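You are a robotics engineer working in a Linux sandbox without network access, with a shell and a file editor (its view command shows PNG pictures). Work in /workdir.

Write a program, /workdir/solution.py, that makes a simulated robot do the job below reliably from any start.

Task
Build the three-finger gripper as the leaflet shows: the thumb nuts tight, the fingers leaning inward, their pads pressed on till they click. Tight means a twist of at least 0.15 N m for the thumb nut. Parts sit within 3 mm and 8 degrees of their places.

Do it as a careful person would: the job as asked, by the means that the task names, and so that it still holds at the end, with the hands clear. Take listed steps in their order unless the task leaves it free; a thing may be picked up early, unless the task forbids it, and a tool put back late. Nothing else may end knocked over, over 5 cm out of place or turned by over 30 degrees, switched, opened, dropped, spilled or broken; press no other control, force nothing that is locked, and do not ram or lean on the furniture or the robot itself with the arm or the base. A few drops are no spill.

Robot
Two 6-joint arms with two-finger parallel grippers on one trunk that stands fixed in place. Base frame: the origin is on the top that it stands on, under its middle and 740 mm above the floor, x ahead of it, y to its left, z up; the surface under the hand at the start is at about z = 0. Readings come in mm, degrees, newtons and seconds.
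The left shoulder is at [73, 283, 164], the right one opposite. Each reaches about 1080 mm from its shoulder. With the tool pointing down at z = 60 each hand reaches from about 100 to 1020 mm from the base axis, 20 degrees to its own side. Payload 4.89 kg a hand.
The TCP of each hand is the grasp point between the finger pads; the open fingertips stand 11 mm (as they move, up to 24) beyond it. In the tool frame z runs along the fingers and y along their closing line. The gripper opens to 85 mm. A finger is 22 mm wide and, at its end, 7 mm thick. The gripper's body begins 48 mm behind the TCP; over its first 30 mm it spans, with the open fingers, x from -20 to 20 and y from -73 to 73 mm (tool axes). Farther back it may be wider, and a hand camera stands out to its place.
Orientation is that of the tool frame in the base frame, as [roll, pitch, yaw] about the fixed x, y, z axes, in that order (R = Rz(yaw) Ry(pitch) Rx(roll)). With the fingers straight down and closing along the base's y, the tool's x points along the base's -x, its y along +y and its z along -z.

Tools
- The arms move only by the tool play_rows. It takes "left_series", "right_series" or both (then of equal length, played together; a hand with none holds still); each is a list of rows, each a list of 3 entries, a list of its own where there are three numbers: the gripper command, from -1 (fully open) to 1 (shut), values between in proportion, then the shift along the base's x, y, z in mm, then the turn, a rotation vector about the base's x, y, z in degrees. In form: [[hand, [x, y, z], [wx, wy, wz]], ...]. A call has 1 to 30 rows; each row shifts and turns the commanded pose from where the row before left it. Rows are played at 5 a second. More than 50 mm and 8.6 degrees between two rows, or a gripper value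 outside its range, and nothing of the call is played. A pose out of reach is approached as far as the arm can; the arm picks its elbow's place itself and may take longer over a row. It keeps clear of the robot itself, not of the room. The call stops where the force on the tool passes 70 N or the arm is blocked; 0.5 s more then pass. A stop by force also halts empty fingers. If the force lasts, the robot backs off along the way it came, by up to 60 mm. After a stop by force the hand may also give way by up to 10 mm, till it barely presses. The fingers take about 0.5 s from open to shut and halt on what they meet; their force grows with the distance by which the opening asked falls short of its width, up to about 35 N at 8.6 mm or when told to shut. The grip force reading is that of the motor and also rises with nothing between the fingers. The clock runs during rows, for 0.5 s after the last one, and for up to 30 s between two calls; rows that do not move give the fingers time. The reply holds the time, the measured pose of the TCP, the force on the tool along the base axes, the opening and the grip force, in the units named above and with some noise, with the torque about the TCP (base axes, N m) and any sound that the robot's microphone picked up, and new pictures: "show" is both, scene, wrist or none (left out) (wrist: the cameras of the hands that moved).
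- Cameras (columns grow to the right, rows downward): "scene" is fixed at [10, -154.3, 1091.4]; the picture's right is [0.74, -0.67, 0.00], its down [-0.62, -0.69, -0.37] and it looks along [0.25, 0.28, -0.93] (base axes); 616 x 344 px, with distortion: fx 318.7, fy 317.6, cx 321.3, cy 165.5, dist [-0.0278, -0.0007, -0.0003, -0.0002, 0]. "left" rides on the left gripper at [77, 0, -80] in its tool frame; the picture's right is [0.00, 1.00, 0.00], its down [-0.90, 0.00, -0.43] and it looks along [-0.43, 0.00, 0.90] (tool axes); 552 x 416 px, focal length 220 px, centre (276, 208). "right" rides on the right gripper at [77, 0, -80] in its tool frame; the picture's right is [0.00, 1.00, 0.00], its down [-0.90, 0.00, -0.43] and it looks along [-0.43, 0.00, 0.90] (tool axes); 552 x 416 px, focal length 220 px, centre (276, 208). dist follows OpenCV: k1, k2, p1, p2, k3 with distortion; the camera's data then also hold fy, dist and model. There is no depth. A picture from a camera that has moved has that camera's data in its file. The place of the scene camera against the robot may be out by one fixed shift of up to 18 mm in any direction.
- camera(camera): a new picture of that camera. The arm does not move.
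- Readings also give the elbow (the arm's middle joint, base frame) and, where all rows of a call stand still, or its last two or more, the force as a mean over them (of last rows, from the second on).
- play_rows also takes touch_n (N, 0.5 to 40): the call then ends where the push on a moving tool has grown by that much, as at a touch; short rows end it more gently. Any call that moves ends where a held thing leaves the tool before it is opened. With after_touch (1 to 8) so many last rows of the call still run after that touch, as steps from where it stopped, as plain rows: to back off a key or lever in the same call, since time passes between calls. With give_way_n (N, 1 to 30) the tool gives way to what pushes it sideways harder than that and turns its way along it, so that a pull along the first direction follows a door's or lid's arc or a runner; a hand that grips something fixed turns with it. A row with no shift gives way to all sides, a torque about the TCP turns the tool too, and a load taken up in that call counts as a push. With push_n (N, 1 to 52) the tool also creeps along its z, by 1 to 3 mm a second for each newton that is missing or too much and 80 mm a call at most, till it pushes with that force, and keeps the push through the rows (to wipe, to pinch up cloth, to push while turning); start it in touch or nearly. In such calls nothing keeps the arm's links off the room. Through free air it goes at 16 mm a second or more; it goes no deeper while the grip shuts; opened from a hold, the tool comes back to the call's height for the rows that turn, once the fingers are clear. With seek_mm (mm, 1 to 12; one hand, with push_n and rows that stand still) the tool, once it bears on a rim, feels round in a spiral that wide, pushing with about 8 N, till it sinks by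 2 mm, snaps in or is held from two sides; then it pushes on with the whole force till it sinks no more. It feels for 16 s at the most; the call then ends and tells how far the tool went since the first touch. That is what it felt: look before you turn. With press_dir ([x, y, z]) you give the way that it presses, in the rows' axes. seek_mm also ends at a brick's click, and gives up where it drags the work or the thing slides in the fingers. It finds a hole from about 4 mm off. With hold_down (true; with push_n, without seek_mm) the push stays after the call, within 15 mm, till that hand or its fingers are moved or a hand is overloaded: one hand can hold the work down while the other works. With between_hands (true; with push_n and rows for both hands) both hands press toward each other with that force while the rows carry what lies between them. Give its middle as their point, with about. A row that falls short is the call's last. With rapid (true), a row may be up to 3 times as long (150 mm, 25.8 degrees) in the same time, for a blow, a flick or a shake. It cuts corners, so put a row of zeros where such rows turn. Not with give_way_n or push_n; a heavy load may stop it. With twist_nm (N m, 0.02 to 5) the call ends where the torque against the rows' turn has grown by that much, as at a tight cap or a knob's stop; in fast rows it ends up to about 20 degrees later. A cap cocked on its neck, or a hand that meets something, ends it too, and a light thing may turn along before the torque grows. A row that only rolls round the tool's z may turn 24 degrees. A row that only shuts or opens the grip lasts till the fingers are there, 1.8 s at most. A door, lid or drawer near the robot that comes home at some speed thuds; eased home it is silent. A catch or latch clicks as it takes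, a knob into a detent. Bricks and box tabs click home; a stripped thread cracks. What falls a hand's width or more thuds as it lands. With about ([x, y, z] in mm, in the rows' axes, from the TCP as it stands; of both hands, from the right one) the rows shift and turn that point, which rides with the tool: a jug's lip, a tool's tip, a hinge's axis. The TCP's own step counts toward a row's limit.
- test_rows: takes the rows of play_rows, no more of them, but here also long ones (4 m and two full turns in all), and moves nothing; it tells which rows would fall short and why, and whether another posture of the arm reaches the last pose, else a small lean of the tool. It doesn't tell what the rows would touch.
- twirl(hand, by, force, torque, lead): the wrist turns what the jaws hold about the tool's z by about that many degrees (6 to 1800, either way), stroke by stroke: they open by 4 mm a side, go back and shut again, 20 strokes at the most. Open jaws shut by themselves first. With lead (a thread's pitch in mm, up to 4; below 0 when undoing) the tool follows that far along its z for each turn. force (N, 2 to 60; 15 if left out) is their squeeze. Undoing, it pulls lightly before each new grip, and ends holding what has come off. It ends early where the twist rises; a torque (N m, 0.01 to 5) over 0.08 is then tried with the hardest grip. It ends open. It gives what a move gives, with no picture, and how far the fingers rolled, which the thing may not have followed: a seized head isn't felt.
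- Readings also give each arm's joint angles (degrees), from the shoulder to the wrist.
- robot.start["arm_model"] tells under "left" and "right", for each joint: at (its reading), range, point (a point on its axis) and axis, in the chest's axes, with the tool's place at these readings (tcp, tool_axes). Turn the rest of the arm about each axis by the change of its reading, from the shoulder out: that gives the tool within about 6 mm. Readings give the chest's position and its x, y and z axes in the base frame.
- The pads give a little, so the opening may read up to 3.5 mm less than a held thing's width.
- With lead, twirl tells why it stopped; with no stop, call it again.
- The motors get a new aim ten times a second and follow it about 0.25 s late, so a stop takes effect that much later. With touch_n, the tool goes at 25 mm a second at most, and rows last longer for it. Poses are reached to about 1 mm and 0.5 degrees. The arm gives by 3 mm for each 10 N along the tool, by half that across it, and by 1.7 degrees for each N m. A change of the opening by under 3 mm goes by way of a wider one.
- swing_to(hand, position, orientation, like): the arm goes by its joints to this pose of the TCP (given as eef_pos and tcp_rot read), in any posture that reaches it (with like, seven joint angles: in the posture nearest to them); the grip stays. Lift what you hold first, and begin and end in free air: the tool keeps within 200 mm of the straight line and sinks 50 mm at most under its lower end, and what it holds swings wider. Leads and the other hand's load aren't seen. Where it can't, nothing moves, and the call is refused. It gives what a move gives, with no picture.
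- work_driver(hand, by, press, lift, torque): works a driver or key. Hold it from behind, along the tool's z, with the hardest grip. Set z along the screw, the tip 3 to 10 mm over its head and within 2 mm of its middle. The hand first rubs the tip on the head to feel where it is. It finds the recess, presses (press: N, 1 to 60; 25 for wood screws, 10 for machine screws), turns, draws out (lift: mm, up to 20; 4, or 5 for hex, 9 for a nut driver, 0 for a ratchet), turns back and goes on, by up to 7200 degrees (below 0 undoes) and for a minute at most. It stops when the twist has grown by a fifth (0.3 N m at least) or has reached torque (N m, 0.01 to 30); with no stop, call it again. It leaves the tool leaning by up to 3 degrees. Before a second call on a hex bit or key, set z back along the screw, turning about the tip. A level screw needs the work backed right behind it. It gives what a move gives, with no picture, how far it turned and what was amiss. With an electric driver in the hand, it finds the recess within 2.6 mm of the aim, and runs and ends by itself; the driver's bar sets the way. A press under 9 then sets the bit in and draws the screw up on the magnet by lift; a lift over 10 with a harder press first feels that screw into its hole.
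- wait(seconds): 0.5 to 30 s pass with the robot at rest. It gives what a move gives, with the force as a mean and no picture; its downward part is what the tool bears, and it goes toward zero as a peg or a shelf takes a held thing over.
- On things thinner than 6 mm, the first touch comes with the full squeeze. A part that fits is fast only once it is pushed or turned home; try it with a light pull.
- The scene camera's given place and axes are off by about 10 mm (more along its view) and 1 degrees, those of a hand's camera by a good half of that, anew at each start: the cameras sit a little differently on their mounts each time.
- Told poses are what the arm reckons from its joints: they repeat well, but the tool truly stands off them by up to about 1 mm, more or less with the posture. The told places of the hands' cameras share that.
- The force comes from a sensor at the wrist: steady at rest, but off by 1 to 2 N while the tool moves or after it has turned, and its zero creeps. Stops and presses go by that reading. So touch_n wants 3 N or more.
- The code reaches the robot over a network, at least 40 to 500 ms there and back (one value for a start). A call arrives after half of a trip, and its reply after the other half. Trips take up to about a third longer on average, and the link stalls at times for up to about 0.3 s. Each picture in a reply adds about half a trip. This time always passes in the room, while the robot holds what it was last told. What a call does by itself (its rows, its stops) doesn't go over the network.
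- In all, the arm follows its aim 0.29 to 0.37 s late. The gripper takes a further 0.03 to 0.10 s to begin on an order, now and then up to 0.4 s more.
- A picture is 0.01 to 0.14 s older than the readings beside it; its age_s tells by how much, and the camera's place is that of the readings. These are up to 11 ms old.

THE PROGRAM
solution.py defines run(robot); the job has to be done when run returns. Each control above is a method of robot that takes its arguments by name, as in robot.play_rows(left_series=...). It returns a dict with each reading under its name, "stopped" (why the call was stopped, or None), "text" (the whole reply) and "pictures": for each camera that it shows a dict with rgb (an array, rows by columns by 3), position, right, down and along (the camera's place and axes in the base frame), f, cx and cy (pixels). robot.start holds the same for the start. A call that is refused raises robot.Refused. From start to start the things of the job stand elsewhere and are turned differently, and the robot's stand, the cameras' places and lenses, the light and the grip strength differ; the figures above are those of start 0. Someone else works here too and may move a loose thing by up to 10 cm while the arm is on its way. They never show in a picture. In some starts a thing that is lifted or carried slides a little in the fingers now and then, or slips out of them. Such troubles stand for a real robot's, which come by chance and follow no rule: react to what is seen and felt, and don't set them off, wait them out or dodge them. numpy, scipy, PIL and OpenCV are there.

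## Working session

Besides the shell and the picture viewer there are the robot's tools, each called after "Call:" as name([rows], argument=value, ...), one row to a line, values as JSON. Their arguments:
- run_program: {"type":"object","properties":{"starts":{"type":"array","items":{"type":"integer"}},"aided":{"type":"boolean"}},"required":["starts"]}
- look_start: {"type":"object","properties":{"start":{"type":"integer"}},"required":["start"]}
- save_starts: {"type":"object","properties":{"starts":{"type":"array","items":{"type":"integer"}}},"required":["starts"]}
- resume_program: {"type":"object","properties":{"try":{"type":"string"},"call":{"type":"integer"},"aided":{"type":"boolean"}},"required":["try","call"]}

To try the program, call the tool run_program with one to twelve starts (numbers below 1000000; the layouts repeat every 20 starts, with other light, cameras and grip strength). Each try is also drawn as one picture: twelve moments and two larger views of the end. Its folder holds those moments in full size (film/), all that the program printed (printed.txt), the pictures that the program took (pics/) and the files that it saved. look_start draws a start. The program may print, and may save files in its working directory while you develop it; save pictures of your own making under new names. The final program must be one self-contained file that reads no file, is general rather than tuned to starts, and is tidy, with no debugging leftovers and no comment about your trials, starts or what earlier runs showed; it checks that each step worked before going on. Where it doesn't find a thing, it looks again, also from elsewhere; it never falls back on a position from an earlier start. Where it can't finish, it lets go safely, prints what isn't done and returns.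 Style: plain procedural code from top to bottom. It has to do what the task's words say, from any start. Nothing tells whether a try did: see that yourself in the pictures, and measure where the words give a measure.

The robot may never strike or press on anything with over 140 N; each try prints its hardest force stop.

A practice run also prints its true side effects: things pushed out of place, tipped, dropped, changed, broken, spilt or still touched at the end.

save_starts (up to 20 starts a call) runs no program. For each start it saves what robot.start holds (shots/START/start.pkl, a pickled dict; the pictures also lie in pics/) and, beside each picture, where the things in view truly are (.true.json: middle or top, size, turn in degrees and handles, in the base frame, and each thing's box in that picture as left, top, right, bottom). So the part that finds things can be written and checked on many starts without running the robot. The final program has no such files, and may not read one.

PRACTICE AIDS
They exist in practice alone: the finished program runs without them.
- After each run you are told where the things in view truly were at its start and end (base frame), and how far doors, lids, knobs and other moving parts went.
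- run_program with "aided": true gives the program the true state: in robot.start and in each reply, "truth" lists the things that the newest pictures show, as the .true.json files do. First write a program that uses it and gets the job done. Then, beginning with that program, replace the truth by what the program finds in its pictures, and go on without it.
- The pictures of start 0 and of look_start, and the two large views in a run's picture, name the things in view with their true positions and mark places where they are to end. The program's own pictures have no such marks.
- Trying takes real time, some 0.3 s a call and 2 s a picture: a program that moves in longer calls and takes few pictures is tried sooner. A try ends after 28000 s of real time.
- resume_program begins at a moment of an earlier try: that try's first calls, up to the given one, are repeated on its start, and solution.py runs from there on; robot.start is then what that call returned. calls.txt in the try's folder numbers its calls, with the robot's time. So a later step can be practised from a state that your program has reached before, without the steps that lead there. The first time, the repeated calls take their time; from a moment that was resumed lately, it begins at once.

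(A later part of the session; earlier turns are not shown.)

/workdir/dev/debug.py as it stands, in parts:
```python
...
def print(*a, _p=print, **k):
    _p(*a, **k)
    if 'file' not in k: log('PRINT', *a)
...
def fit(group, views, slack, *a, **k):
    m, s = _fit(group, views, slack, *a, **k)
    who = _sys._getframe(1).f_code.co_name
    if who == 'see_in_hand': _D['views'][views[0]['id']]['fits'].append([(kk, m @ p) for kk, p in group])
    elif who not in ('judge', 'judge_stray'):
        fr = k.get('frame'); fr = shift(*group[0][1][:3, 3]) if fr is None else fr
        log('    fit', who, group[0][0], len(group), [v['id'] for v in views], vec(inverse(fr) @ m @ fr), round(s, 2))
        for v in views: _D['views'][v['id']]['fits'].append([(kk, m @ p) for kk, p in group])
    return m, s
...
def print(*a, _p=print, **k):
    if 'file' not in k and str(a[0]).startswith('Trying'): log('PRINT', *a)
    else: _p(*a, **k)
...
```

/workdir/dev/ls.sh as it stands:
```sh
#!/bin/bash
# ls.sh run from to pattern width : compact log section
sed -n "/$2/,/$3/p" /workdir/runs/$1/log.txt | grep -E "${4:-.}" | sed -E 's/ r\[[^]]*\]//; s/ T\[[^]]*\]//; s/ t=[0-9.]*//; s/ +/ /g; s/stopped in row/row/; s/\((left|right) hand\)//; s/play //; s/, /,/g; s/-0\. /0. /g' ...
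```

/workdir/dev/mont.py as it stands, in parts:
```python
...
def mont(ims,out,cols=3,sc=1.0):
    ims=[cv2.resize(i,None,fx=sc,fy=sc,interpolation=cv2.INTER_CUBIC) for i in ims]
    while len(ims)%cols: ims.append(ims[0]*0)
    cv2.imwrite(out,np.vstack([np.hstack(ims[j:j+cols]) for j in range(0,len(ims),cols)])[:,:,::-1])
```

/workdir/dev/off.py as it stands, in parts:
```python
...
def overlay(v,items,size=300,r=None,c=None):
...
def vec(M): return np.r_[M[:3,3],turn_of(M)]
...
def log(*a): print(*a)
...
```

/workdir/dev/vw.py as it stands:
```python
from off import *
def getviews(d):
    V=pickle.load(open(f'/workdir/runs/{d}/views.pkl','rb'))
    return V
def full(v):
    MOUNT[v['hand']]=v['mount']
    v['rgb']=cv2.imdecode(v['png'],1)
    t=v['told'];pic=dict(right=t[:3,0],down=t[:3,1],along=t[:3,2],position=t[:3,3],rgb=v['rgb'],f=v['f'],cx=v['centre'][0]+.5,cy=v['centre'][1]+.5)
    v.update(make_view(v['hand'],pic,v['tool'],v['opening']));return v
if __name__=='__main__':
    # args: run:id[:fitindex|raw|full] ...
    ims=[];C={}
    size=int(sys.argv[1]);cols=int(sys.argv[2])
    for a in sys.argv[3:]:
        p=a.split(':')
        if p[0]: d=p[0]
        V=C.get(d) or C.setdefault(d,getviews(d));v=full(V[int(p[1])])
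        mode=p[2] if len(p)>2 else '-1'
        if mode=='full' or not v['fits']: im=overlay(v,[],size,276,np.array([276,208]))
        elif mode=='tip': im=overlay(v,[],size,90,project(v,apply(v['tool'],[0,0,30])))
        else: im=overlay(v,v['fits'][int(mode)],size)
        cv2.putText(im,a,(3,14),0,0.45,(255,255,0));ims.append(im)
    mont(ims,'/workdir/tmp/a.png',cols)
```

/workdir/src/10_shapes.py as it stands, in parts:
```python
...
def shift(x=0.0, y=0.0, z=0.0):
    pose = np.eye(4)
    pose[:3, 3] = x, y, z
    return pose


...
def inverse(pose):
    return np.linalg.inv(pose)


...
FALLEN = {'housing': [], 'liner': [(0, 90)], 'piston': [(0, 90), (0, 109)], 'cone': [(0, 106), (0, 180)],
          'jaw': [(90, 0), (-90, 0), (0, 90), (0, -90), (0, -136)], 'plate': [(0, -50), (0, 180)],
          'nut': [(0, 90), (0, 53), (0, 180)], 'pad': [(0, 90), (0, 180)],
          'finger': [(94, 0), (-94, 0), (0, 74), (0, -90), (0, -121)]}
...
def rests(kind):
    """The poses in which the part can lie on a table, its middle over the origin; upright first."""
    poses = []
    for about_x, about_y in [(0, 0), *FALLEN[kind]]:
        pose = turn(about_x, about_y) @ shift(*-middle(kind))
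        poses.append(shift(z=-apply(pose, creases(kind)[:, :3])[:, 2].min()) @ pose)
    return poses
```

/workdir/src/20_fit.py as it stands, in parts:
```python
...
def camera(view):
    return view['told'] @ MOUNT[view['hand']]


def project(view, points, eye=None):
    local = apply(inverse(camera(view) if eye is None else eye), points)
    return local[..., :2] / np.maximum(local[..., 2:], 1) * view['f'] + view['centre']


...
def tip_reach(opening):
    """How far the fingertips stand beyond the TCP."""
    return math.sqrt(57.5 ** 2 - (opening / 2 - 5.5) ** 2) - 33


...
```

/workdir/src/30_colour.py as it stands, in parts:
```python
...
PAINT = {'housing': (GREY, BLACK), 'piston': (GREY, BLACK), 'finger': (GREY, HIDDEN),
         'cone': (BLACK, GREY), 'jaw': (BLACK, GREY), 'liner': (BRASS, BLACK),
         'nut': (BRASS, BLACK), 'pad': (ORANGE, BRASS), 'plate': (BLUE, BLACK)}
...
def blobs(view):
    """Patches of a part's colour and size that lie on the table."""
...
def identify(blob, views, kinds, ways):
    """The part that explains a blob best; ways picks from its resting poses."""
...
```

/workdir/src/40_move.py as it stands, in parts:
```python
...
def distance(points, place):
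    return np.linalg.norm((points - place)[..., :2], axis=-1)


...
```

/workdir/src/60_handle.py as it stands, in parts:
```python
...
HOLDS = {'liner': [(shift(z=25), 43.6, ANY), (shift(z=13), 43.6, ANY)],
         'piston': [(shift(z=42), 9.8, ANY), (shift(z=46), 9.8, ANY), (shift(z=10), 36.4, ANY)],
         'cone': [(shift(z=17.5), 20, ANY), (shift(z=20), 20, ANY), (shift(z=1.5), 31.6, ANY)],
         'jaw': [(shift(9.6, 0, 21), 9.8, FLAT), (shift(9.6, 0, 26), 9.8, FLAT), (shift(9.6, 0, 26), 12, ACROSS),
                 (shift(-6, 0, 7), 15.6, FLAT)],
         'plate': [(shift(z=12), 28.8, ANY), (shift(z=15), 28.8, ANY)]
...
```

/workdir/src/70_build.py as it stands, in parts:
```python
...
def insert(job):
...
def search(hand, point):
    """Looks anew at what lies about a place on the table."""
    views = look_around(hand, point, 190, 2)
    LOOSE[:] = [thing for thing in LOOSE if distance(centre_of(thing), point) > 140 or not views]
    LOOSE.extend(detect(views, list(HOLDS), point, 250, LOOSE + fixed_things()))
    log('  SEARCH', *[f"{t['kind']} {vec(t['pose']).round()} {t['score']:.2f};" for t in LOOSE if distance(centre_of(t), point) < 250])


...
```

View /workdir/tmp/a.png

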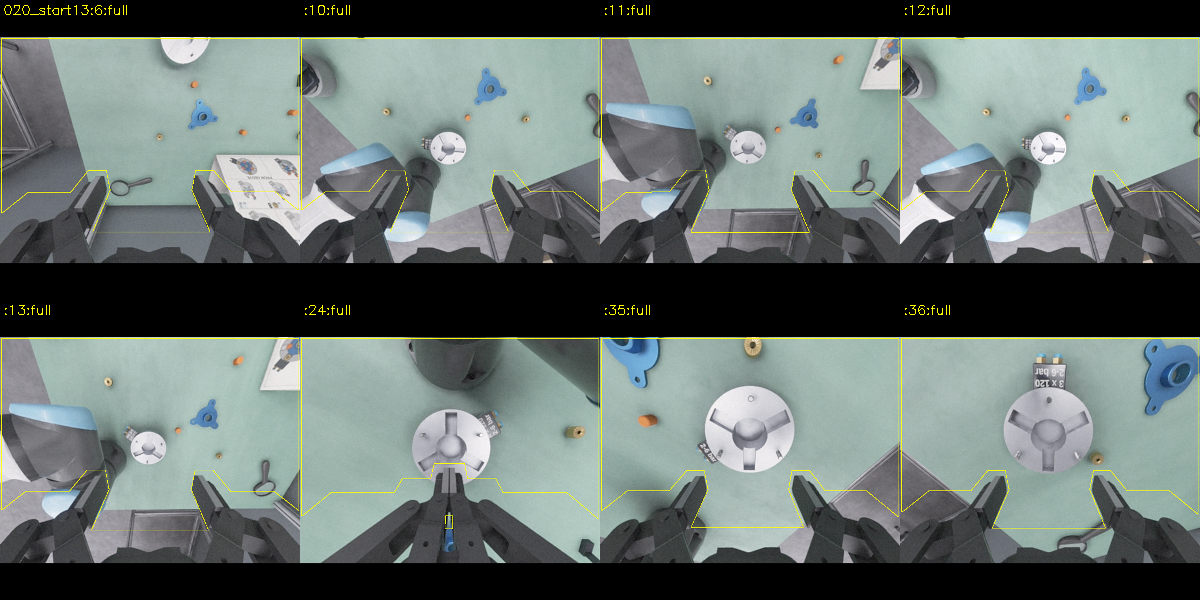

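Call:
run_program(starts=[0,8,13,18], aided=true)

```text
start 0: the program ran to its end; ended at 1455 s after 729 calls; force stops 0; side effects: none; picture: runs/021_start0/film.png
truly, at the start (base frame, mm): gripper housing middle [265.0, -2.0, 35.0], turned 138.0 degrees; cylinder liner middle [303.0, 157.0, 14.0], turned -131.0 degrees; piston middle [282.0, 289.0, 26.0], turned -153.0 degrees; wedge cone middle [200.0, 358.0, 12.0], turned 100.0 degrees; cover plate middle [301.0, -177.0, 10.0], turned 80.0 degrees; sliding jaw middle [133.0, 138.0, 16.0], turned 176.0 degrees; gripper finger middle [344.0, 255.0, 26.0], turned -86.0 degrees; sliding jaw middle [152.0, 286.0, 16.0], turned 62.0 degrees; gripper finger middle [101.0, 0.0, 26.0], turned 41.0 degrees; sliding jaw middle [374.0, 150.0, 16.0], turned 98.0 degrees; gripper finger middle [78.0, 256.0, 26.0], turned -122.0 degrees; thumb nut middle [418.0, -86.0, 9.0], turned 128.0 degrees; finger pad middle [167.0, -139.0, 10.0], turned -147.0 degrees; thumb nut middle [338.0, -370.0, 9.0], turned -53.0 degrees; finger pad middle [388.0, -278.0, 10.0], turned 141.0 degrees; thumb nut middle [392.0, -219.0, 9.0], turned -122.0 degrees
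truly, at the end (base frame, mm): gripper housing middle [336.0, -28.0, 35.0], turned 117.0 degrees; piston middle [342.0, -43.0, 38.0], turned 139.0 degrees; wedge cone middle [341.0, -43.0, 52.0], turned -19.0 degrees; cover plate middle [332.0, -47.0, 62.0], turned 118.0 degrees; sliding jaw middle [340.0, -77.0, 56.0], turned -3.0 degrees; gripper finger middle [344.0, 255.0, 26.0], turned -86.0 degrees; sliding jaw middle [371.0, -28.0, 56.0], turned 117.0 degrees; gripper finger middle [101.0, 0.0, 26.0], turned 41.0 degrees; sliding jaw middle [313.0, -25.0, 56.0], turned -123.0 degrees; gripper finger middle [78.0, 256.0, 26.0], turned -122.0 degrees; thumb nut middle [379.0, -67.0, 72.0], turned 55.0 degrees; finger pad middle [167.0, -139.0, 10.0], turned -147.0 degrees; thumb nut middle [344.0, 1.0, 66.0], turned 9.0 degrees; finger pad middle [388.0, -278.0, 10.0], turned 141.0 degrees; thumb nut middle [303.0, -63.0, 66.0], turned -119.0 degrees; parts bin middle [568.0, 470.0, 63.0], turned -90.0 degrees
Not done: no nut could be fitted. Still to be fitted: nut, finger, finger, finger, pad, pad, pad

start 8: the program ran to its end; ended at 1267 s after 683 calls; force stops 0; side effects: none; picture: runs/021_start8/film.png
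truly, at the start (base frame, mm): gripper housing middle [397.0, -52.0, 35.0], turned -154.0 degrees; cylinder liner middle [192.0, 167.0, 14.0], turned -151.0 degrees; piston middle [206.0, 34.0, 26.0], turned 11.0 degrees; wedge cone middle [186.0, -106.0, 12.0], turned 175.0 degrees; cover plate middle [495.0, -431.0, 10.0], turned 162.0 degrees; gripper finger middle [318.0, 237.0, 26.0], turned 99.0 degrees; sliding jaw middle [337.0, 125.0, 16.0], turned -113.0 degrees; gripper finger middle [403.0, 169.0, 26.0], turned 4.0 degrees; sliding jaw middle [517.0, 360.0, 16.0], turned -40.0 degrees; gripper finger middle [263.0, 170.0, 26.0], turned -81.0 degrees; thumb nut middle [282.0, -219.0, 9.0], turned 84.0 degrees; finger pad middle [528.0, -57.0, 10.0], turned -160.0 degrees; thumb nut middle [373.0, -191.0, 9.0], turned 149.0 degrees; finger pad middle [557.0, -200.0, 10.0], turned 172.0 degrees; finger pad middle [608.0, -212.0, 10.0], turned -2.0 degrees; parts bin middle [668.0, 520.0, 63.0], turned -90.0 degrees
truly, at the end (base frame, mm): gripper housing middle [397.0, -45.0, 35.0], turned -160.0 degrees; piston middle [413.0, -42.0, 38.0], turned 31.0 degrees; wedge cone middle [413.0, -43.0, 52.0], turned 164.0 degrees; cover plate middle [416.0, -52.0, 61.0], turned -160.0 degrees; sliding jaw middle [400.0, -9.0, 56.0], turned -161.0 degrees; gripper finger middle [450.0, -48.0, 85.0], turned 80.0 degrees; sliding jaw middle [446.0, -47.0, 56.0], turned 80.0 degrees; gripper finger middle [389.0, -71.0, 85.0], turned -40.0 degrees; sliding jaw middle [391.0, -68.0, 56.0], turned -40.0 degrees; gripper finger middle [399.0, -6.0, 85.0], turned -161.0 degrees; thumb nut middle [441.0, -8.0, 66.0], turned 44.0 degrees; finger pad middle [394.0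, -64.0, 111.0], turned -144.0 degrees; thumb nut middle [427.0, -83.0, 66.0], turned 168.0 degrees; finger pad middle [402.0, -14.0, 111.0], turned 162.0 degrees; thumb nut middle [369.0, -34.0, 66.0], turned -26.0 degrees; finger pad middle [441.0, -46.0, 111.0], turned -102.0 degrees

start 13: the program ran to its end; ended at 2495 s after 1656 calls; force stops 0; side effects: none; picture: runs/021_start13/film.png
truly, at the start (base frame, mm): cylinder liner middle [248.0, 299.0, 14.0], turned 151.0 degrees; piston middle [471.0, 88.0, 26.0], turned -149.0 degrees; wedge cone middle [179.0, 12.0, 12.0], turned -170.0 degrees; cover plate middle [409.0, -260.0, 10.0], turned -11.0 degrees; sliding jaw middle [384.0, 174.0, 16.0], turned 107.0 degrees; gripper finger middle [318.0, 363.0, 26.0], turned -10.0 degrees; sliding jaw middle [306.0, -2.0, 16.0], turned 111.0 degrees; gripper finger middle [190.0, 89.0, 26.0], turned 135.0 degrees; sliding jaw middle [360.0, 96.0, 16.0], turned -176.0 degrees; gripper finger middle [401.0, 445.0, 26.0], turned 28.0 degrees; thumb nut middle [474.0, -407.0, 9.0], turned 25.0 degrees; finger pad middle [397.0, 13.0, 10.0], turned 180.0 degrees; thumb nut middle [410.0, 96.0, 9.0], turned -127.0 degrees; finger pad middle [460.0, -124.0, 10.0], turned -123.0 degrees; thumb nut middle [110.0, -169.0, 9.0], turned 81.0 degrees; finger pad middle [317.0, -311.0, 10.0], turned -107.0 degrees
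truly, at the end (base frame, mm): gripper housing middle [364.0, -447.0, 35.0], turned 175.0 degrees; piston middle [382.0, -450.0, 38.0], turned 112.0 degrees; wedge cone middle [381.0, -450.0, 52.0], turned 101.0 degrees; cover plate middle [391.0, -446.0, 62.0], turned -65.0 degrees; gripper finger middle [411.0, -472.0, 85.0], turned 54.0 degrees; gripper finger middle [349.0, -465.0, 85.0], turned -65.0 degrees; gripper finger middle [383.0, -413.0, 85.0], turned 175.0 degrees; thumb nut middle [420.0, -432.0, 66.0], turned -3.0 degrees; finger pad middle [382.0, -423.0, 111.0], turned 146.0 degrees; thumb nut middle [376.0, -494.0, 66.0], turned 84.0 degrees; finger pad middle [358.0, -461.0, 111.0], turned 139.0 degrees; thumb nut middle [344.0, -425.0, 66.0], turned -7.0 degrees; finger pad middle [404.0, -467.0, 111.0], turned -143.0 degrees; parts bin middle [668.0, 520.0, 63.0], turned -90.0 degrees; magnifying glass middle [688.0, -520.0, 9.0], turned -70.0 degrees

start 18: the program ran to its end; ended at 2805 s after 1379 calls; force stops 0; side effects: none; picture: runs/021_start18/film.png
truly, at the start (base frame, mm): cylinder liner middle [252.0, 1.0, 14.0], turned 171.0 degrees; piston middle [426.0, -14.0, 26.0], turned -27.0 degrees; wedge cone middle [211.0, 150.0, 12.0], turned 87.0 degrees; cover plate middle [439.0, -387.0, 10.0], turned 69.0 degrees; sliding jaw middle [346.0, 82.0, 16.0], turned 135.0 degrees; gripper finger middle [447.0, 146.0, 26.0], turned 26.0 degrees; sliding jaw middle [362.0, 268.0, 16.0], turned 83.0 degrees; gripper finger middle [423.0, 255.0, 26.0], turned 30.0 degrees; sliding jaw middle [501.0, 124.0, 16.0], turned 109.0 degrees; gripper finger middle [244.0, 203.0, 26.0], turned -58.0 degrees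; thumb nut middle [480.0, -272.0, 9.0], turned 17.0 degrees; finger pad middle [337.0, -165.0, 10.0], turned -17.0 degrees; thumb nut middle [288.0, -123.0, 9.0], turned 156.0 degrees; finger pad middle [377.0, -91.0, 10.0], turned -172.0 degrees; magnifying glass middle [638.0, -570.0, 9.0], turned -70.0 degrees; leaflet middle [637.0, -69.0, 133.0], turned -91.0 degrees
truly, at the end (base frame, mm): gripper housing middle [187.0, -96.0, 35.0], turned 2.0 degrees; piston middle [170.0, -94.0, 38.0], turned 13.0 degrees; wedge cone middle [170.0, -94.0, 52.0], turned 101.0 degrees; cover plate middle [162.0, -99.0, 62.0], turned 122.0 degrees; gripper finger middle [172.0, -131.0, 85.0], turned 2.0 degrees; sliding jaw middle [140.0, -79.0, 56.0], turned -118.0 degrees; gripper finger middle [202.0, -74.0, 85.0], turned 121.0 degrees; sliding jaw middle [200.0, -76.0, 56.0], turned 122.0 degrees; gripper finger middle [137.0, -77.0, 85.0], turned -118.0 degrees; thumb nut middle [209.0, -115.0, 66.0], turned -52.0 degrees; finger pad middle [172.0, -121.0, 111.0], turned 46.0 degrees; thumb nut middle [133.0, -118.0, 66.0], turned -166.0 degrees; finger pad middle [194.0, -79.0, 111.0], turned 139.0 degrees; thumb nut middle [169.0, -50.0, 66.0], turned -161.0 degrees; finger pad middle [146.0, -82.0, 111.0], turned -140.0 degrees; parts bin middle [618.0, 470.0, 63.0], turned -90.0 degrees
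```

```bash
cd /workdir/dev && python3 st.py 021
```

```text
021_start0|linL DROP[303, 157, 112]|linL h-1.5 P-3 P1 !aim STRAY28/0.55|pisL|conL~|conL|jawL i-11 s0|jawL i-11 s0|jawL~|jawL h-1.6 i-11 s0|plaR i-12 s0|nutR h1.7|nutR|nutR h-0.8 i-5 s1 !aim STRAY90/0.69|nutR~4>0 DROP[318, -27, 172] !pa

021_start13|linL~|linR DROP[410, -299, 134]|linR P-6 P-6 !down STRAY55/0.52|pisR DROP[416, -415, 154]|pisR !was|pisR|conR h-1.0|jawR h0.8|jawR DROP[373, -92, 157]|jawR~90>90|jawR~90>0|jawR DROP[410, -233, 158]|jawR h-1.6 i-11 s0|jawR~90>0 !asked|jawR~90>0 !asked|jawR~90>0 !asked|jawR~90>0 !asked|jawR~90>0 !asked|jawR~90>0 !asked|jawR~90>0 !asked|jawR~90>0 DROP[299, -37, 70] !fingers|jawR~90>0|jawR i-13 s-1|plaR h-0.6 i-12 s1|nutR|nutR h-0.7|nutR h-1.4|finL i-13 s0|finR h-1.7 (-0.8,-1.9,-2) !fingers|finR h-1.5|finL~|finR DROP[356, -74, 167]|finL~121>90|finR~90>0|finR h-0.7|padR i1|padR h-2.0 i-9 i-9 i-9 i-9 i-9 i-9 i-9 i-9 i-9 i-9 i-9 i-9 i-9 i-9 !in|padR h-0.7|padR i-8 i1

021_start18|linL i-18 s-4 (-0.7,-1.1,-9) !fingers|linR i-18 s-13 (0.6,-0.3,-12) !fingers|linR i-6 s2 P-6 P-6 !down STRAY52/0.52|pisR|conL p0.5,0/0.49 h-0.8|jawL|jawL h0.9|jawL i-11 s0|plaR i-11 s1|nutR|nutR~|nutL DROP[331, -1, 104]|nutR DROP[479, -271, 103]|nutR h-0.7 i-6 s7 !stud STRAY116/0.62|nutR~179>90|nutL~90>0 !was|nutL~90>0|nutL i-6 s0|nutL !nut|nutL~90>0|nutL DROP[330, 0, 103]|nutL i-6 s2 !stud STRAY150/0.58|nutR~177>53 !asked STRAY156/0.59|nutR~177>90 DROP[274, 34, 113]|nutR~ !was|nutR~|nutL p1.6,-0/0.49 DROP[328, 1, 103]|nutR~90>0|nutL|finL h1.0|finL i-12 s0|finL h-0.9 i-11 s0|padR|padR i1|padR i1

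021_start8|linL i1 P-3 P3|pisL|conR|jawL~|jawL|jawL|jawL|plaR|nutR|nutR~|nutL|nutR|finL i-11 s0|finL|finL|padR|padR h-0.7|padR i-8 i1
```

```bash
cd /workdir/dev && ./ls.sh 021_start0 'INSERT liner' 'PRINT' . 200 | head -12; ./ls.sh 021_start13 'INSERT liner' 'PRINT' . 130 | head -9 | tail -7;  ./ls.sh 021_start8 'INSERT liner' 'SEATED' . 130 | head -9 | tail -5; echo; ./ls.sh 021_start0 '====  10nut' 'left the tool' 'HAND|INSERT|SEEK|push_n|twist|PRINT|STRAY|JOB|touch|left the|stray' 330
```

```text
 INSERT liner [ 0.01 -0.11 0.2 -0.1 0. 0.09]
 #122 left 2 p[275.5,-14.2,75.6] F[0.0,0.0,-0.3] w50.8 f0.0
 #123 left 3 p[275.7,-14.7,96.3] F[0.5,0.0,-0.9] w50.8 f0.0
 #124 left 2 p[275.7,-14.7,96.2] F[0.3,-0.1,-0.7] w19.7 f0.1
 #125 left 14 {'touch_n': 6} p[276.3,-14.5,67.1] F[0.1,-0.2,0.5] w19.7 f0.0 row 13 : TOUCH
 PRESS [-0.13 0.37 -3.08 -0.1 0. 0.09]
 #126 left 4 {'touch_n': 20} p[276.7,-14.6,63.2] F[-0.6,5.3,12.7] w19.1 f0.1
 PRESS [-0.49 0.56 0.82 -0.4 -0.1 -0.01]
 #127 left 3 p[275.0,-14.6,79.7] F[0.1,0.3,-0.6] w19.7 f0.1
PRINT Trying again: the left hand did not get to its aim.
 #313 right 3 p[384.3,-452.3,96.5] F[0.1,0.1,-0.8] w50.4 f0.0
 #314 right 2 p[384.3,-452.3,96.5] F[-0.1,-0.1,-0.6] w20.4 f0.1
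 #315 right 14 {'touch_n': 6} p[384.2,-452.1,70.2] F[0.0,0.1,1.7] w20.4 f0.0 row 12 : TOUCH
 PRESS [ 0.07 -0.47 -6.18 0.1 0.1 -0.36]
 #316 right 5 {'touch_n': 20} p[384.3,-452.1,70.0] F[-0.6,0.1,1.7] w20.4 f0.0 row 4 : TOUCH
 PRESS [-0.02 -0.46 -5.98 0.5 0.1 0.24]
 #317 right 3 p[384.4,-452.1,95.6] F[0.2,0.4,-0.6] w20.4 f0.0
 #93 left 14 {'touch_n': 6} p[412.5,-46.3,67.3] F[-1.6,-2.1,-0.2] w19.9 f0.0 row 13 : TOUCH
 PRESS [ 0.32 -0.62 -3.28 0. 0.1 0.21]
 #94 left 4 {'touch_n': 20} p[413.1,-45.6,61.2] F[-3.9,-2.2,7.4] w19.9 f0.0
 PRESS [0.2 0.29 2.82 0. 0. 0.21]
 #95 left 3 p[413.8,-45.2,81.7] F[-0.3,-0.4,0.0] w20.4 f0.1

 JOB nut right True [418. -86. 0. 0. 0. 0.] [489. 43. 3. 0. 0.] lean 0 0 w 20.4 36.4
 #512 right 3 {'touch_n': 6} p[418.2,-86.6,33.1] F[0.1,-0.6,-0.2] w36.5 f0.1
 HAND pick_up nut 85 [0. -0.28 0. 0. 0. 0. ] 0.82
 HAND held_pose nut 86 [-0.84 -0.36 0. 0. 0. 0. ] 0.82
 HAND held_pose nut 87 [-0.86 -0.33 0. 0. 0. 0. ] 0.76
 #524 right 7 {'touch_n': 4} p[313.0,-25.8,101.3] F[0.9,-2.1,-1.6] w20.9 f34.8 row 4 : TOUCH
 INSERT nut [-0.08 -0.33 -5.1 0.1 -0.2 -0.32]
 #525 right 2 {'push_n': 10,'seek_mm': 2.5} p[310.7,-27.7,94.8] F[-2.6,0.7,8.8] w20.3 f35.1 the right tool went since the first touch: [-2.1,-2.2,-1.4]
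 SEEK nut [ 1.88 -2.58 1.4 -0.3 0.1 -0.62]
 #539 right 5 {'twist_nm': 0.35} p[310.6,-27.7,94.5] F[0.1,-1.1,9.1] w20.3 f34.6
PRINT Trying again: the right hand did not get to its aim.
 fit find_stray nut 1 [90,91,92] [ 0.69 -0.9 0.05 -4.12 1.38 0. ] 0.85
 fit find_stray nut 1 [90,91,92] [ 1.05 -0.9 -1.24 -5.74 -1.09 0. ] 0.85
 fit find_stray nut 1 [90,91,92] [ 0.54 -0.28 0.92 4.64 5.38 0. ] 0.84
 fit find_stray nut 1 [90,91,92] [ 0.81 0.19 1.53 -3.35 5.61 0. ] 0.85
 fit find_stray nut 1 [90,91,92] [ 0.3 -0.23 0.08 -4.95 7.1 0. ] 0.86
 fit find_stray nut 1 [90,91,92] [ 1.24 -0.7 1.29 -4.24 3.96 0. ] 0.85
 fit find_stray nut 1 [90,91,92] [-0.01 -0.53 -0.09 -4. 9.35 0. ] 0.85
 fit find_stray nut 1 [90,91,92] [ 0.51 0.28 2.08 -3.72 5.61 0. ] 0.85
 fit find_stray nut 1 [90,91,92] [ 0.64 -0.43 1.21 -6.47 7.45 0. ] 0.85
 fit find_stray nut 1 [90,91,92] [ 0.75 -0.76 -1.5 -4.43 -1.2 0. ] 0.84
 fit find_stray nut 1 [90,91,92] [ -0.1 -0.98 -0.33 -12.02 -0.04 0. ] 0.84
 fit find_stray nut 1 [90,91,92] [-0.52 0.25 -1.62 -2.38 1.82 0. ] 0.59
 STRAY nut [90,91,92] [ -22. -37. 63. 4. 3. -107.] 0.69
 JOB nut right False [310. -28. 63. 0. 4. 4.] [477. 56. 115. 2. 3.] lean 4 0 w 20.4 36.4
 confirm stray 0.83
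 #587 right 3 {'touch_n': 6} p[312.0,-28.4,95.9] F[0.1,0.5,-0.2] w36.8 f0.0
 confirm stray 0.75
 #590 right 5 p[317.8,-27.4,171.8] F[-0.2,0.7,-0.6] w0.0 f28.3 row 5 : the held thing left the tool
```

```bash
cd /workdir/dev && sed -i "s/'judge_stray'/'find_stray'/" debug.py; ./ls.sh 021_start18 '====  9nut' '====  11fi' 'JOB|confirm|SEARCH|STRAY|pick_up' 400 | sed -E 's/(finger|pad|plate|jaw|piston) \[[^;]*;//g; s/\] \[[^]]*\] lean/] lean/; s/\. / /g; s/confirm nut ([12]) \[[^]]*\]/c\1/; s/HAND pick_up nut ([0-9]+) \[[^]]*\]/pic\1/' | tr '\n' ' ' | sed 's/JOB/\nJOB/g; s/  */ /g'
```

```text
 
JOB nut right False [ 167 -274 0 0 0 0.] lean 0 0 w 20.4 36.4 c1 0.86 c2 0.82 
JOB nut left True [330 0 0 0 0 -30.] lean 0 0 w 20.4 36.4 c1 0.91 c2 0.85 pic101 0.81 SEARCH nut [341 20 10 38 84 -38.] 0.81; 
JOB nut right True [ 479 -271 0 0 0 0.] lean 0 0 w 20.4 36.4 c1 0.9 c2 0.88 pic106 0.87 SEARCH nut [ 516 -381 0 0 0 -0.] 0.74; 
JOB nut right True [ 516 -381 0 0 0 -0.] lean 0 0 w 20.4 36.4 c1 0.73 c2 0.6 pic111 0.57 SEARCH STRAY nut [116,117,118] [-23 39 76 125 128 -2.] 0.62 
JOB nut right False [ 129 -115 76 -2 179 0.] lean 179 90 w 20.4 36.4 fit c1 [-0.02 0.07 0 0 0 0 ] 0.78 confirm stray 0.78 fit c1 [-0.02 0.31 0 0 0 0 ] 0.72 confirm stray 0.72 
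JOB nut left False [305 100 10 0 90 0.] lean 90 0 w 20.4 36.4 c1 0.23 SEARCH nut [340 5 10 -38 84 38.] 0.85; nut [316 107 0 0 0 0.] 0.71; 
JOB nut left False [340 5 10 -38 84 38.] lean 90 0 w 20.4 36.4 c1 0.81 c2 0.8 
JOB nut left True [395 50 0 0 0 90.] lean 0 0 w 20.4 36.4 c1 0.92 c2 0.84 pic128 0.83 
JOB nut left True [316 107 0 0 0 0.] lean 0 0 w 20.4 36.4 c1 0.66 c2 0.64 SEARCH nut [304 107 10 0 90 0.] 0.88; 
JOB nut left False [304 107 10 0 90 0.] lean 90 0 w 20.4 36.4 c1 0.86 c2 0.77 
JOB nut left True [330 0 0 0 0 -60.] lean 0 0 w 20.4 36.4 c1 0.92 c2 0.85 pic140 0.84 SEARCH nut [350 48 0 0 0 -0.] 0.80; 
JOB nut left True [350 48 0 0 0 -0.] lean 0 0 w 20.4 36.4 c1 0.74 c2 0.67 pic145 0.59 SEARCH STRAY nut [150,151,152] [-22 -37 75 136 115 -4.] 0.58 
JOB nut right False [ 207 -115 75 14 176 -0.] lean 177 53 w 20.4 36.4 fit c1 [-1.21 0.14 0 0 0 0 ] 0.72 confirm stray 0.72 SEARCH STRAY nut [156,157,158] [-22 -38 75 90 153 -2.] 0.59 
JOB nut right False [ 207 -115 75 -45 172 1.] lean 177 90 w 20.4 36.4 fit c1 [ 0.18 -0.17 0 0 0 0 ] 0.72 confirm stray 0.72 fit c1 [0.19 0.2 0 0 0 0 ] 0.72 confirm stray 0.72 SEARCH nut [ 206 -35 10 -107 34 107.] 0.80; 
JOB nut right False [198 -29 0 0 0 -0.] lean 0 0 w 20.4 36.4 c1 0.53 c2 0.09 SEARCH nut [199 -30 0 0 0 0.] 0.72; 
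JOB nut right False [199 -30 0 0 0 0.] lean 0 0 w 20.4 36.4 c1 0.62 c2 0.59 
JOB nut left True [330 0 0 0 0 -30.] lean 0 0 w 20.4 36.4 c1 0.69 c2 0.67 pic181 0.49 SEARCH nut [332 -8 10 -91 52 91.] 0.84; 
JOB nut right False [332 -8 10 -91 52 91.] lean 90 0 w 20.4 36.4 c1 0.84 c2 0.83 
JOB nut left True [330 0 0 0 0 -90.] lean 0 0 w 20.4 36.4 c1 0.91 c2 0.87 pic188 0.85 
```

```bash
cd /workdir/dev && cat > /tmp/a.py <<'E'
import sys;sys.path.insert(0,'/workdir/dev')
from vw import *
V=getviews('021_start18');ims=[]
for i,p in ((99,(330,0,9)),(100,(330,0,9)),(109,(516,-381,9)),(110,(516,-381,9)),(143,(350,48,9)),(144,(350,48,9)),(116,(129,-115,67)),(121,(305,100,9)),(122,(316,107,9)),(123,(316,107,9)),(132,(316,107,9)),(133,(316,107,9))):
    v=full(V[i]);u=project(v,np.array(p,float));d=np.linalg.norm(camera(v)[:3,3]-p)
    im=overlay(v,[],200,22*220/d,u);cv2.putText(im,str(i),(3,14),0,0.45,(255,255,0));ims.append(im)
mont(ims,'/workdir/tmp/a.png',6)
E
python3 /tmp/a.py
```

```text
(no output)
```

View /workdir/tmp/a.png

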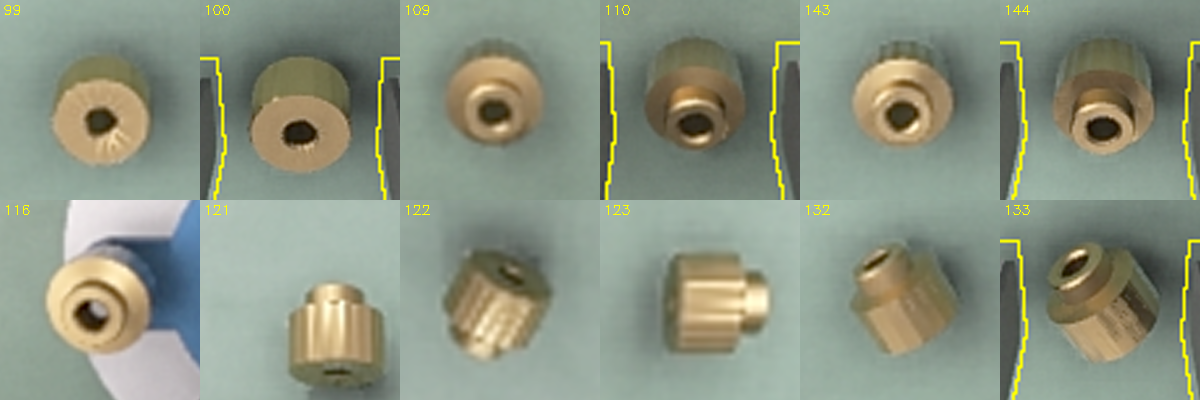

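```bash
cd /workdir/dev && cat > t12.py <<'E'
from vw import *
# run kind x,y ids...
def rivals(d,kind,p,ids):
    V=getviews(d);vs=[full(V[i]) for i in ids];p=np.r_[p,10.]
    B=[b for v in vs for b in blobs(v) if distance(b['point'],p)<30 and b['paint']==PAINT[kind][0]]
    o=[]
    for k in range(len(rests(kind))):
        T=[t for b in B for t in identify(b,vs,[kind],slice(k,k+1))]
        o.append(f"{([(0,0)]+FALLEN[kind])[k]}:{max([t['score'] for t in T],default=0):.2f}")
    print(ids,[round(b['worth'],2) for b in B],*o)
if __name__=='__main__':
  for p,ids in (((516,-381),(107,108)),((516,-381),(109,)),((350,48),(141,142)),((350,48),(143,)),((310,107),(122,123)),((310,107),(132,)),((330,0),(99,)),((479,-271),(104,))):
    rivals('021_start18','nut',p,ids)
  for p,ids in (((377,-91),(141,142)),((377,-91),(102,103)),((337,-165),(102,103)),((377,-91),(99,))):
    rivals('021_start18','pad',p,ids)
E
python3 t12.py | sed 's/np.float64//g'; ./ls.sh 021_start18 '====  1lin' '====  2p' 'HAND|INSERT|SEEK|fit foll|confirm' 100 | head -16;  ./ls.sh 021_start13 '====  6jaw' '====  7p' 'JOB|confirm|touch_n.: 6|SEARCH' 500 | sed -E 's/(finger|pad|plate|nut|piston) \[[^;]*;//g' | head -12
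```

```text
(107, 108) [(0.24), (0.35)] (0, 0):0.75 (0, 90):0.66 (0, 53):0.70 (0, 180):0.82
(109,) [(0.44)] (0, 0):0.73 (0, 90):0.64 (0, 53):0.67 (0, 180):0.75
(141, 142) [(0.39), (0.32)] (0, 0):0.80 (0, 90):0.71 (0, 53):0.68 (0, 180):0.84
(143,) [(0.46)] (0, 0):0.74 (0, 90):0.60 (0, 53):0.66 (0, 180):0.77
(122, 123) [(0.31), (0.34)] (0, 0):0.71 (0, 90):0.71 (0, 53):0.66 (0, 180):0.71
(132,) [(0.46)] (0, 0):0.66 (0, 90):0.70 (0, 53):0.69 (0, 180):0.69
(99,) [(0.45)] (0, 0):0.89 (0, 90):0.64 (0, 53):0.68 (0, 180):0.76
(104,) [(0.43)] (0, 0):0.90 (0, 90):0.62 (0, 53):0.70 (0, 180):0.76
(141, 142) [(0.3), (0.36)] (0, 0):0.85 (0, 90):0.53 (0, 180):0.75
(102, 103) [(0.31), (0.37)] (0, 0):0.84 (0, 90):0.55 (0, 180):0.75
(102, 103) [(0.21)] (0, 0):0.78 (0, 90):0.66 (0, 180):0.72
(99,) [(0.21)] (0, 0):0.80 (0, 90):0.77 (0, 180):0.74
 confirm liner 1 [ 0.44 -0.13 0. 0. 0. 0. ] 0.85
 confirm liner 2 [-0.08 0.78 0. 0. 0. 0. ] 0.78
 HAND pick_up liner 35 [ 0.28 0.37 0. 0. 0. 0. ] 0.7
 HAND held_pose liner 36 [ 0.14 -0.26 0. 0. 0. 0. ] 0.74
 fit follow_housing housing 1 [36] [-0.02 0.13 0. 0. 0. 0.11] 0.87
 HAND held_pose liner 37 [-0.87 0.06 0. 0. 0. 0. ] 0.67
 fit follow_housing housing 1 [37] [ 0.35 -0.09 0. 0. 0. 0.06] 0.83
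 INSERT liner [ 0.01 -1.11 -18.3 -0.1 0.1 -0.15]
 SEEK liner [ 1.86 -0.53 -3.7 -0.1 0.7 -0.25]
 HAND held_pose liner 38 [ 0.02 -0.2 0. 0. 0. 0. ] 0.36
 HAND held_pose liner 38 [-0.69 -0.21 -1.05 0. -9.11 0. ] 0.74
 confirm liner 1 [-0.37 1.59 0. 0. 0. 0. ] 0.81
 confirm liner 2 [ 0.39 -0.08 0. 0. 0. 0. ] 0.77
 HAND pick_up liner 41 [-0.16 0.56 0. 0. 0. 0. ] 0.72
 HAND held_pose liner 42 [ 0.04 -0.13 0. 0. 0. 0. ] 0.78
 fit follow_housing housing 1 [42] [-1.39 0.2 0. 0. 0. 0.14] 0.86
 JOB jaw right False [ 444. -214. 8. -20. 117. -117.] [438. 3. -56. 33. 22.] lean 90 0 w 12 28
 confirm jaw 1 [ 0.39 0. 0.44 0. 0.01 0. ] 0.79
 #641 right 3 {'touch_n': 6} p[447.3,-251.9,30.3] F[-0.1,0.0,0.8] w28.4 f0.0 row 3 : TOUCH
 SEARCH jaw [ 315. -412. 0. 0. 0. 54.] 0.45;      jaw [ 444. -214. 8. -18. 118. -118.] 0.76;
 JOB jaw right False [ 444. -214. 8. -18. 118. -118.] [433. 3. 123. 34. 22.] lean 90 0 w 12 28
 confirm jaw 1 [ 0.86 0. 1.37 0. -2.04 0. ] 0.78
 #666 right 3 {'touch_n': 6} p[446.8,-254.1,30.4] F[-0.2,0.2,0.8] w27.6 f0.1 row 3 : TOUCH
 SEARCH jaw [ 315. -412. 0. 0. 0. 54.] 0.45;      jaw [ 444. -214. 8. -18. 118. -118.] 0.75;
 JOB jaw right False [ 444. -214. 8. -18. 118. -118.] [432. 3. -58. 34. 21.] lean 90 0 w 12 28
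 confirm jaw 1 [ 0.81 0. 0.55 0. -0.72 0. ] 0.79
 #692 right 3 {'touch_n': 6} p[446.4,-252.3,30.3] F[0.2,-0.1,0.8] w28.1 f0.0 row 3 : TOUCH
 SEARCH jaw [ 315. -412. 0. 0. 0. 54.] 0.45;      jaw [ 444. -214. 8. -18. 118. -118.] 0.76;
```

```bash
cd /workdir/dev && ./ls.sh 021_start18 'pic 37' 'SEEK' . 200 | head -12;./ls.sh 021_start18 'pic 43' 'SEEK' . 200 | head -12; python3 vw.py 400 3 021_start18:36:0 :37:0 :37:1 :38:tip :43:0 :43:1
```

```text
 #163 pic 37 left
 HAND held_pose liner 37 [-0.87 0.06 0. 0. 0. 0. ] 0.67
 fit follow_housing housing 1 [37] [ 0.35 -0.09 0. 0. 0. 0.06] 0.83
 #164 left 2 p[171.4,-96.1,97.6] F[-0.2,1.2,-1.8] w43.7 f26.4
 #165 left 4 p[170.3,-96.6,97.0] F[-0.4,1.3,-0.7] w43.7 f26.7
 #166 left 10 {'touch_n': 4} p[169.6,-97.1,94.0] F[1.2,-0.2,0.0] w43.7 f26.7 row 3 : TOUCH
 INSERT liner [ 0.01 -1.11 -18.3 -0.1 0.1 -0.15]
 #167 left 2 {'push_n': 10,'seek_mm': 2.5} p[169.2,-95.2,79.4] F[0.6,-1.6,-1.0] w42.8 f25.0 the left tool went since the first touch: [-0.8,1.8,-14.6] row 2 : it sank and bears again,or is held from t
 SEEK liner [ 1.86 -0.53 -3.7 -0.1 0.7 -0.25]
 #195 pic 43 right
 HAND held_pose liner 43 [ 0.47 -0.11 0. 0. 0. 0. ] 0.76
 fit follow_housing housing 1 [43] [ 0.19 0.23 0. 0. 0. -0.22] 0.86
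 #196 right 2 p[169.4,-96.5,97.3] F[1.4,2.5,-2.1] w42.8 f26.5
 #197 right 4 p[170.3,-95.6,97.3] F[1.1,2.6,-2.1] w42.8 f26.6
 #198 right 4 p[170.3,-96.1,97.5] F[1.0,3.4,-1.8] w42.8 f27.2
 #199 right 4 p[170.0,-95.8,97.4] F[1.7,2.3,-2.0] w42.8 f26.8
 #200 right 10 {'touch_n': 4} p[169.8,-95.8,94.2] F[-0.5,-0.1,0.4] w42.8 f27.0 row 3 : TOUCH
 INSERT liner [ -0.21 0.21 -18.4 -0.2 0.1 -0.12]
 #201 right 2 {'push_n': 10,'seek_mm': 2.5} p[169.5,-100.3,88.4] F[-0.6,-0.3,-0.1] w42.8 f26.3 the right tool went since the first touch: [-0.4,-4.7,-5.7] row 2 : it sank and bears again,or is held fr
 SEEK liner [ 3.81 -1.85 -12.6 -1.51 -1.09 -0.83]
```

View /workdir/tmp/a.png

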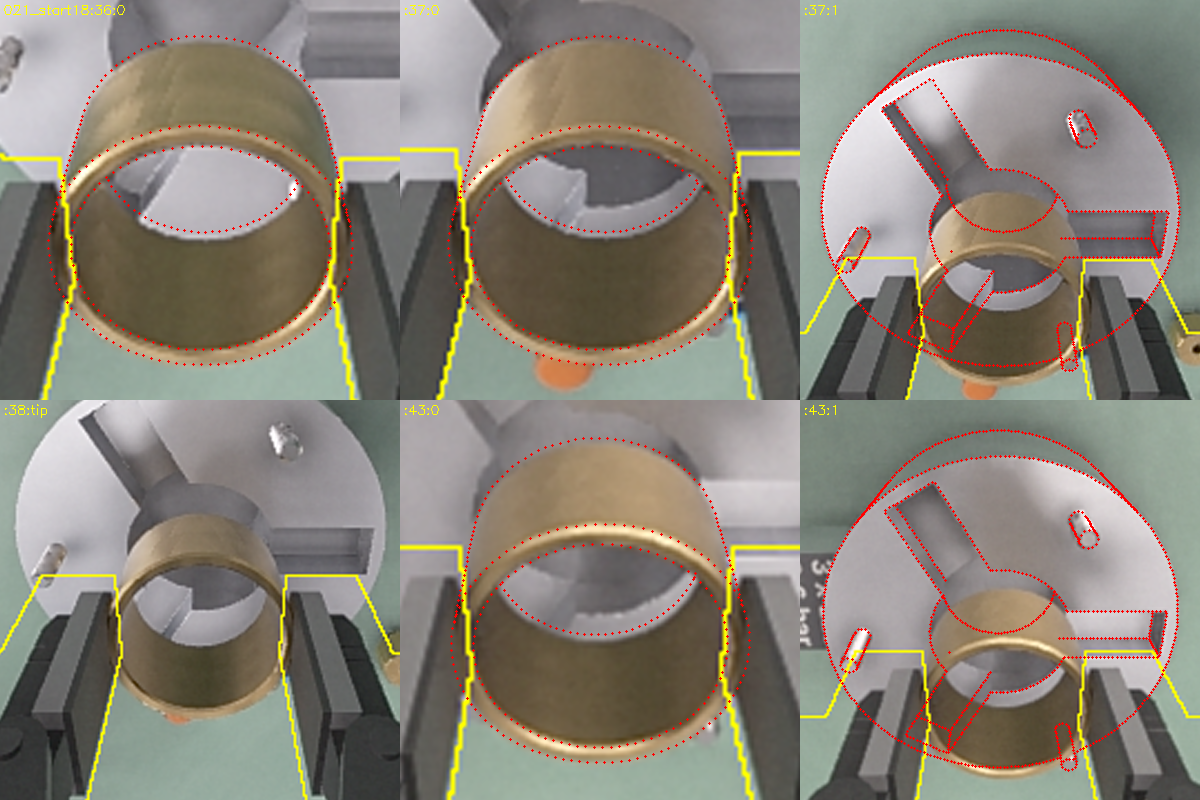

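```bash
cd /workdir/dev && cat > t13.py <<'E'
from vw import *
import re
kind=sys.argv[1];W=HOLDS[kind][0][1]
for f in [g for a in sys.argv[2:] for g in sorted(glob.glob(f'/workdir/runs/{a}*/log.txt'))]:
    d=f.split('/')[-2];V=getviews(d);o=d;seen=set()
    for l in open(f):
        m=re.search(rf'(held_pose|pick_up) {kind} (?:1 \[)?(\d+)',l)
        if m and m.group(2) not in seen:
            seen.add(m.group(2));v=full(V[int(m.group(2))]);P=v['fits'][1 if d<'02' else 0][0][1]
            pads=v['tool']@shift(z=tip_reach(W)-5)
            mo,s=fit([(kind,P)],[v],(3,.5,3,0,5,0),(5,3,2,1.5,1.5),frame=pads);x=vec(inverse(pads)@mo@pads)
            o+=f" {'P' if 'pick' in l else ''}[{(inverse(pads)@P)[0,3]:.1f}:{x[0]:.1f},{x[2]:.1f},{x[4]:.1f}]"
        if f'INSERT {kind}' in l or f'SEEK {kind}' in l: x=[float(a) for a in re.findall(r'\[([^\]]*)\]',l)[-1].split()];o+=f" {l.split()[0][0]}{x[2]:.0f}"+(f"@{x[0]:.1f},{x[1]:.1f}" if 'SEEK' in l else '')
    if seen: print(o)
E
python3 t13.py liner 019 021
```

```text
019_start0 [0.6:0.2,-0.7,-2.1] [-0.3:1.4,-1.0,-1.6] I-6 S1@0.4,0.6
019_start1 [0.7:-0.4,0.3,-1.5] [0.3:-0.4,0.6,-1.7] I-0
019_start10 [-1.2:0.4,0.3,-2.0] [-1.0:0.6,-0.1,-2.0] I-18 S-1@-1.8,-0.3
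019_start11 [0.3:-0.2,-0.0,-1.6] [-0.2:-0.2,0.5,-1.6] I-6 S-2@1.4,-2.2
019_start18 [0.5:-0.5,0.5,-1.0] [0.4:-0.4,0.4,-0.9] I-18 S-10@4.4,-1.0 [-0.6:3.0,-3.9,-2.2] [0.2:-0.7,0.8,-1.5] [0.3:-0.5,0.6,-1.1] I-6 S2@0.4,-1.7
019_start2 [-0.0:-0.3,0.3,-1.5] [-0.5:-0.6,0.9,1.0] I-0
019_start4 [-0.2:-0.4,0.3,-1.5] [-0.3:-0.3,0.4,-1.7] I0
019_start5 [-0.2:-1.0,1.1,-1.8] [-0.9:-0.5,0.6,-1.3] I1
019_start6 [-0.3:-0.7,0.9,-1.2] [-0.4:0.0,-0.2,-1.6] I-0
019_start8 [0.6:-0.4,0.5,-1.3] [0.4:-0.5,0.8,-1.4] I-18 S2@1.0,-0.2
019_start9 [0.6:-1.0,1.0,-2.1] [0.4:-0.8,0.9,-1.7] I-0
021_start0 P[-0.2:-0.5,0.7,-1.8] P[0.3:-0.9,1.1,-1.7] [-1.2:1.3,-0.6,-2.3] [-0.7:1.1,-0.8,-1.9] I0
021_start13 P[0.4:-0.8,1.0,-1.4] P[-0.2:-0.6,0.8,-1.3] [-0.3:-0.8,1.0,-1.3] [-0.7:-0.5,0.8,-0.9] I-0
021_start18 P[1.2:-0.5,0.4,-1.8] [1.3:-0.8,0.8,-1.7] [0.3:-0.2,0.6,-1.5] I-18 S-4@1.9,-0.5 [1.2:-3.1,3.6,-6.0] P[-0.7:-0.5,0.5,-1.3] [-0.7:-0.8,0.9,-1.3] [-0.2:-0.8,1.0,-1.1] I-18 S-13@3.8,-1.9 [0.4:1.5,-2.2,0.6] P[-0.5:-0.7,0.8,-1.7] [-0.3:-0.9,1.1,-1.8] [-0.1:-1.0,1.3,-1.5] I-6 S2@0.1,-0.9
021_start8 P[0.3:-0.4,0.5,-1.3] [0.3:-0.5,0.6,-1.1] [-0.1:-0.4,0.6,-1.1] I1
```

```bash
cd /workdir/runs && cat 019*/log.txt 021*/log.txt | grep SEATED | python3 -c "
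import sys,collections
D=collections.defaultdict(list)
for l in sys.stdin: p=l.split();D[p[1]].append((float(p[2]),float(p[3])))
for k,v in D.items(): print(k,len(v),'off',sorted(a for a,b in v)[-5:],'share',sorted(b for a,b in v)[:5])"; grep -h 'STRAY liner' 021*/log.txt
```

```text
liner 12 off [1.12, 1.37, 1.6, 1.6, 1.8] share [0.5, 0.5, 0.58, 0.61, 0.62]
piston 17 off [0.9, 0.92, 1.24, 1.53, 1.57] share [0.2, 0.3, 0.35, 0.61, 0.63]
cone 14 off [0.88, 0.88, 1.54, 1.84, 2.2] share [0.58, 0.6, 0.67, 0.68, 0.69]
jaw 42 off [1.47, 1.71, 1.72, 2.05, 3.25] share [0.56, 0.59, 0.6, 0.63, 0.65]
plate 14 off [0.63, 0.71, 0.77, 0.84, 0.84] share [0.74, 0.74, 0.76, 0.76, 0.8]
nut 41 off [0.62, 0.64, 0.64, 0.67, 0.77] share [0.79, 0.8, 0.81, 0.81, 0.83]
finger 38 off [1.57, 1.6, 1.93, 2.18, 2.34] share [0.44, 0.52, 0.57, 0.61, 0.63]
pad 33 off [4.5, 4.66, 4.69, 5.02, 5.14] share [0.65, 0.73, 0.75, 0.75, 0.77]
  STRAY liner [28, 29, 30] [ 0. -0. 14. -0.  1. 25.] 0.55
  STRAY liner [55, 56, 57] [ 1.  0. 13. -0.  0. 40.] 0.52
  STRAY liner [52, 53, 54] [ 0. -0. 14. -0.  1.  7.] 0.52
```

```bash
cd /workdir/runs && grep -E 'fit check_seat (pad|jaw)' 019*/log.txt 021*/log.txt | python3 -c "
import sys,re,math
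for l in sys.stdin:
    v=[float(x) for x in re.findall(r'\[([^\]]*)\]',l)[-1].split()]
    if math.hypot(*v[:2])>3: print(l.split('/')[0],l.split()[3],re.findall(r'\[([^\]]*)\]',l)[0],v[:2],l.split()[-1])"; cd ../dev; python3 - <<'E'
from vw import *
import re
ims=[]
for d in ('021_start13','021_start18','021_start8'):
    V=getviews(d)
    for l in open(f'/workdir/runs/{d}/log.txt'):
        m=re.search(r'fit check_seat pad 1 \[(\d+)\]',l)
        if m: v=full(V[int(m.group(1))]);ims.append(overlay(v,v['fits'][-1],260,45))
mont(ims[:8],'/workdir/tmp/a.png',4)
E
```

```text
019_start2 jaw 52 [3.22, -0.44] 0.85
019_start2 pad 118 [-1.75, 4.14] 0.84
019_start2 pad 124 [-2.75, -4.2] 0.87
019_start2 pad 125, 126 [-2.61, -3.87] 0.73
019_start5 pad 183 [-2.29, -2.82] 0.79
019_start5 pad 195 [-1.03, 3.4] 0.79
019_start6 pad 103 [3.0, 1.54] 0.79
019_start9 pad 119 [-0.54, 3.65] 0.65
021_start13 pad 228 [4.88, 1.61] 0.83
021_start13 pad 229, 230 [4.26, 1.96] 0.75
021_start18 pad 221 [0.26, 3.04] 0.84
```

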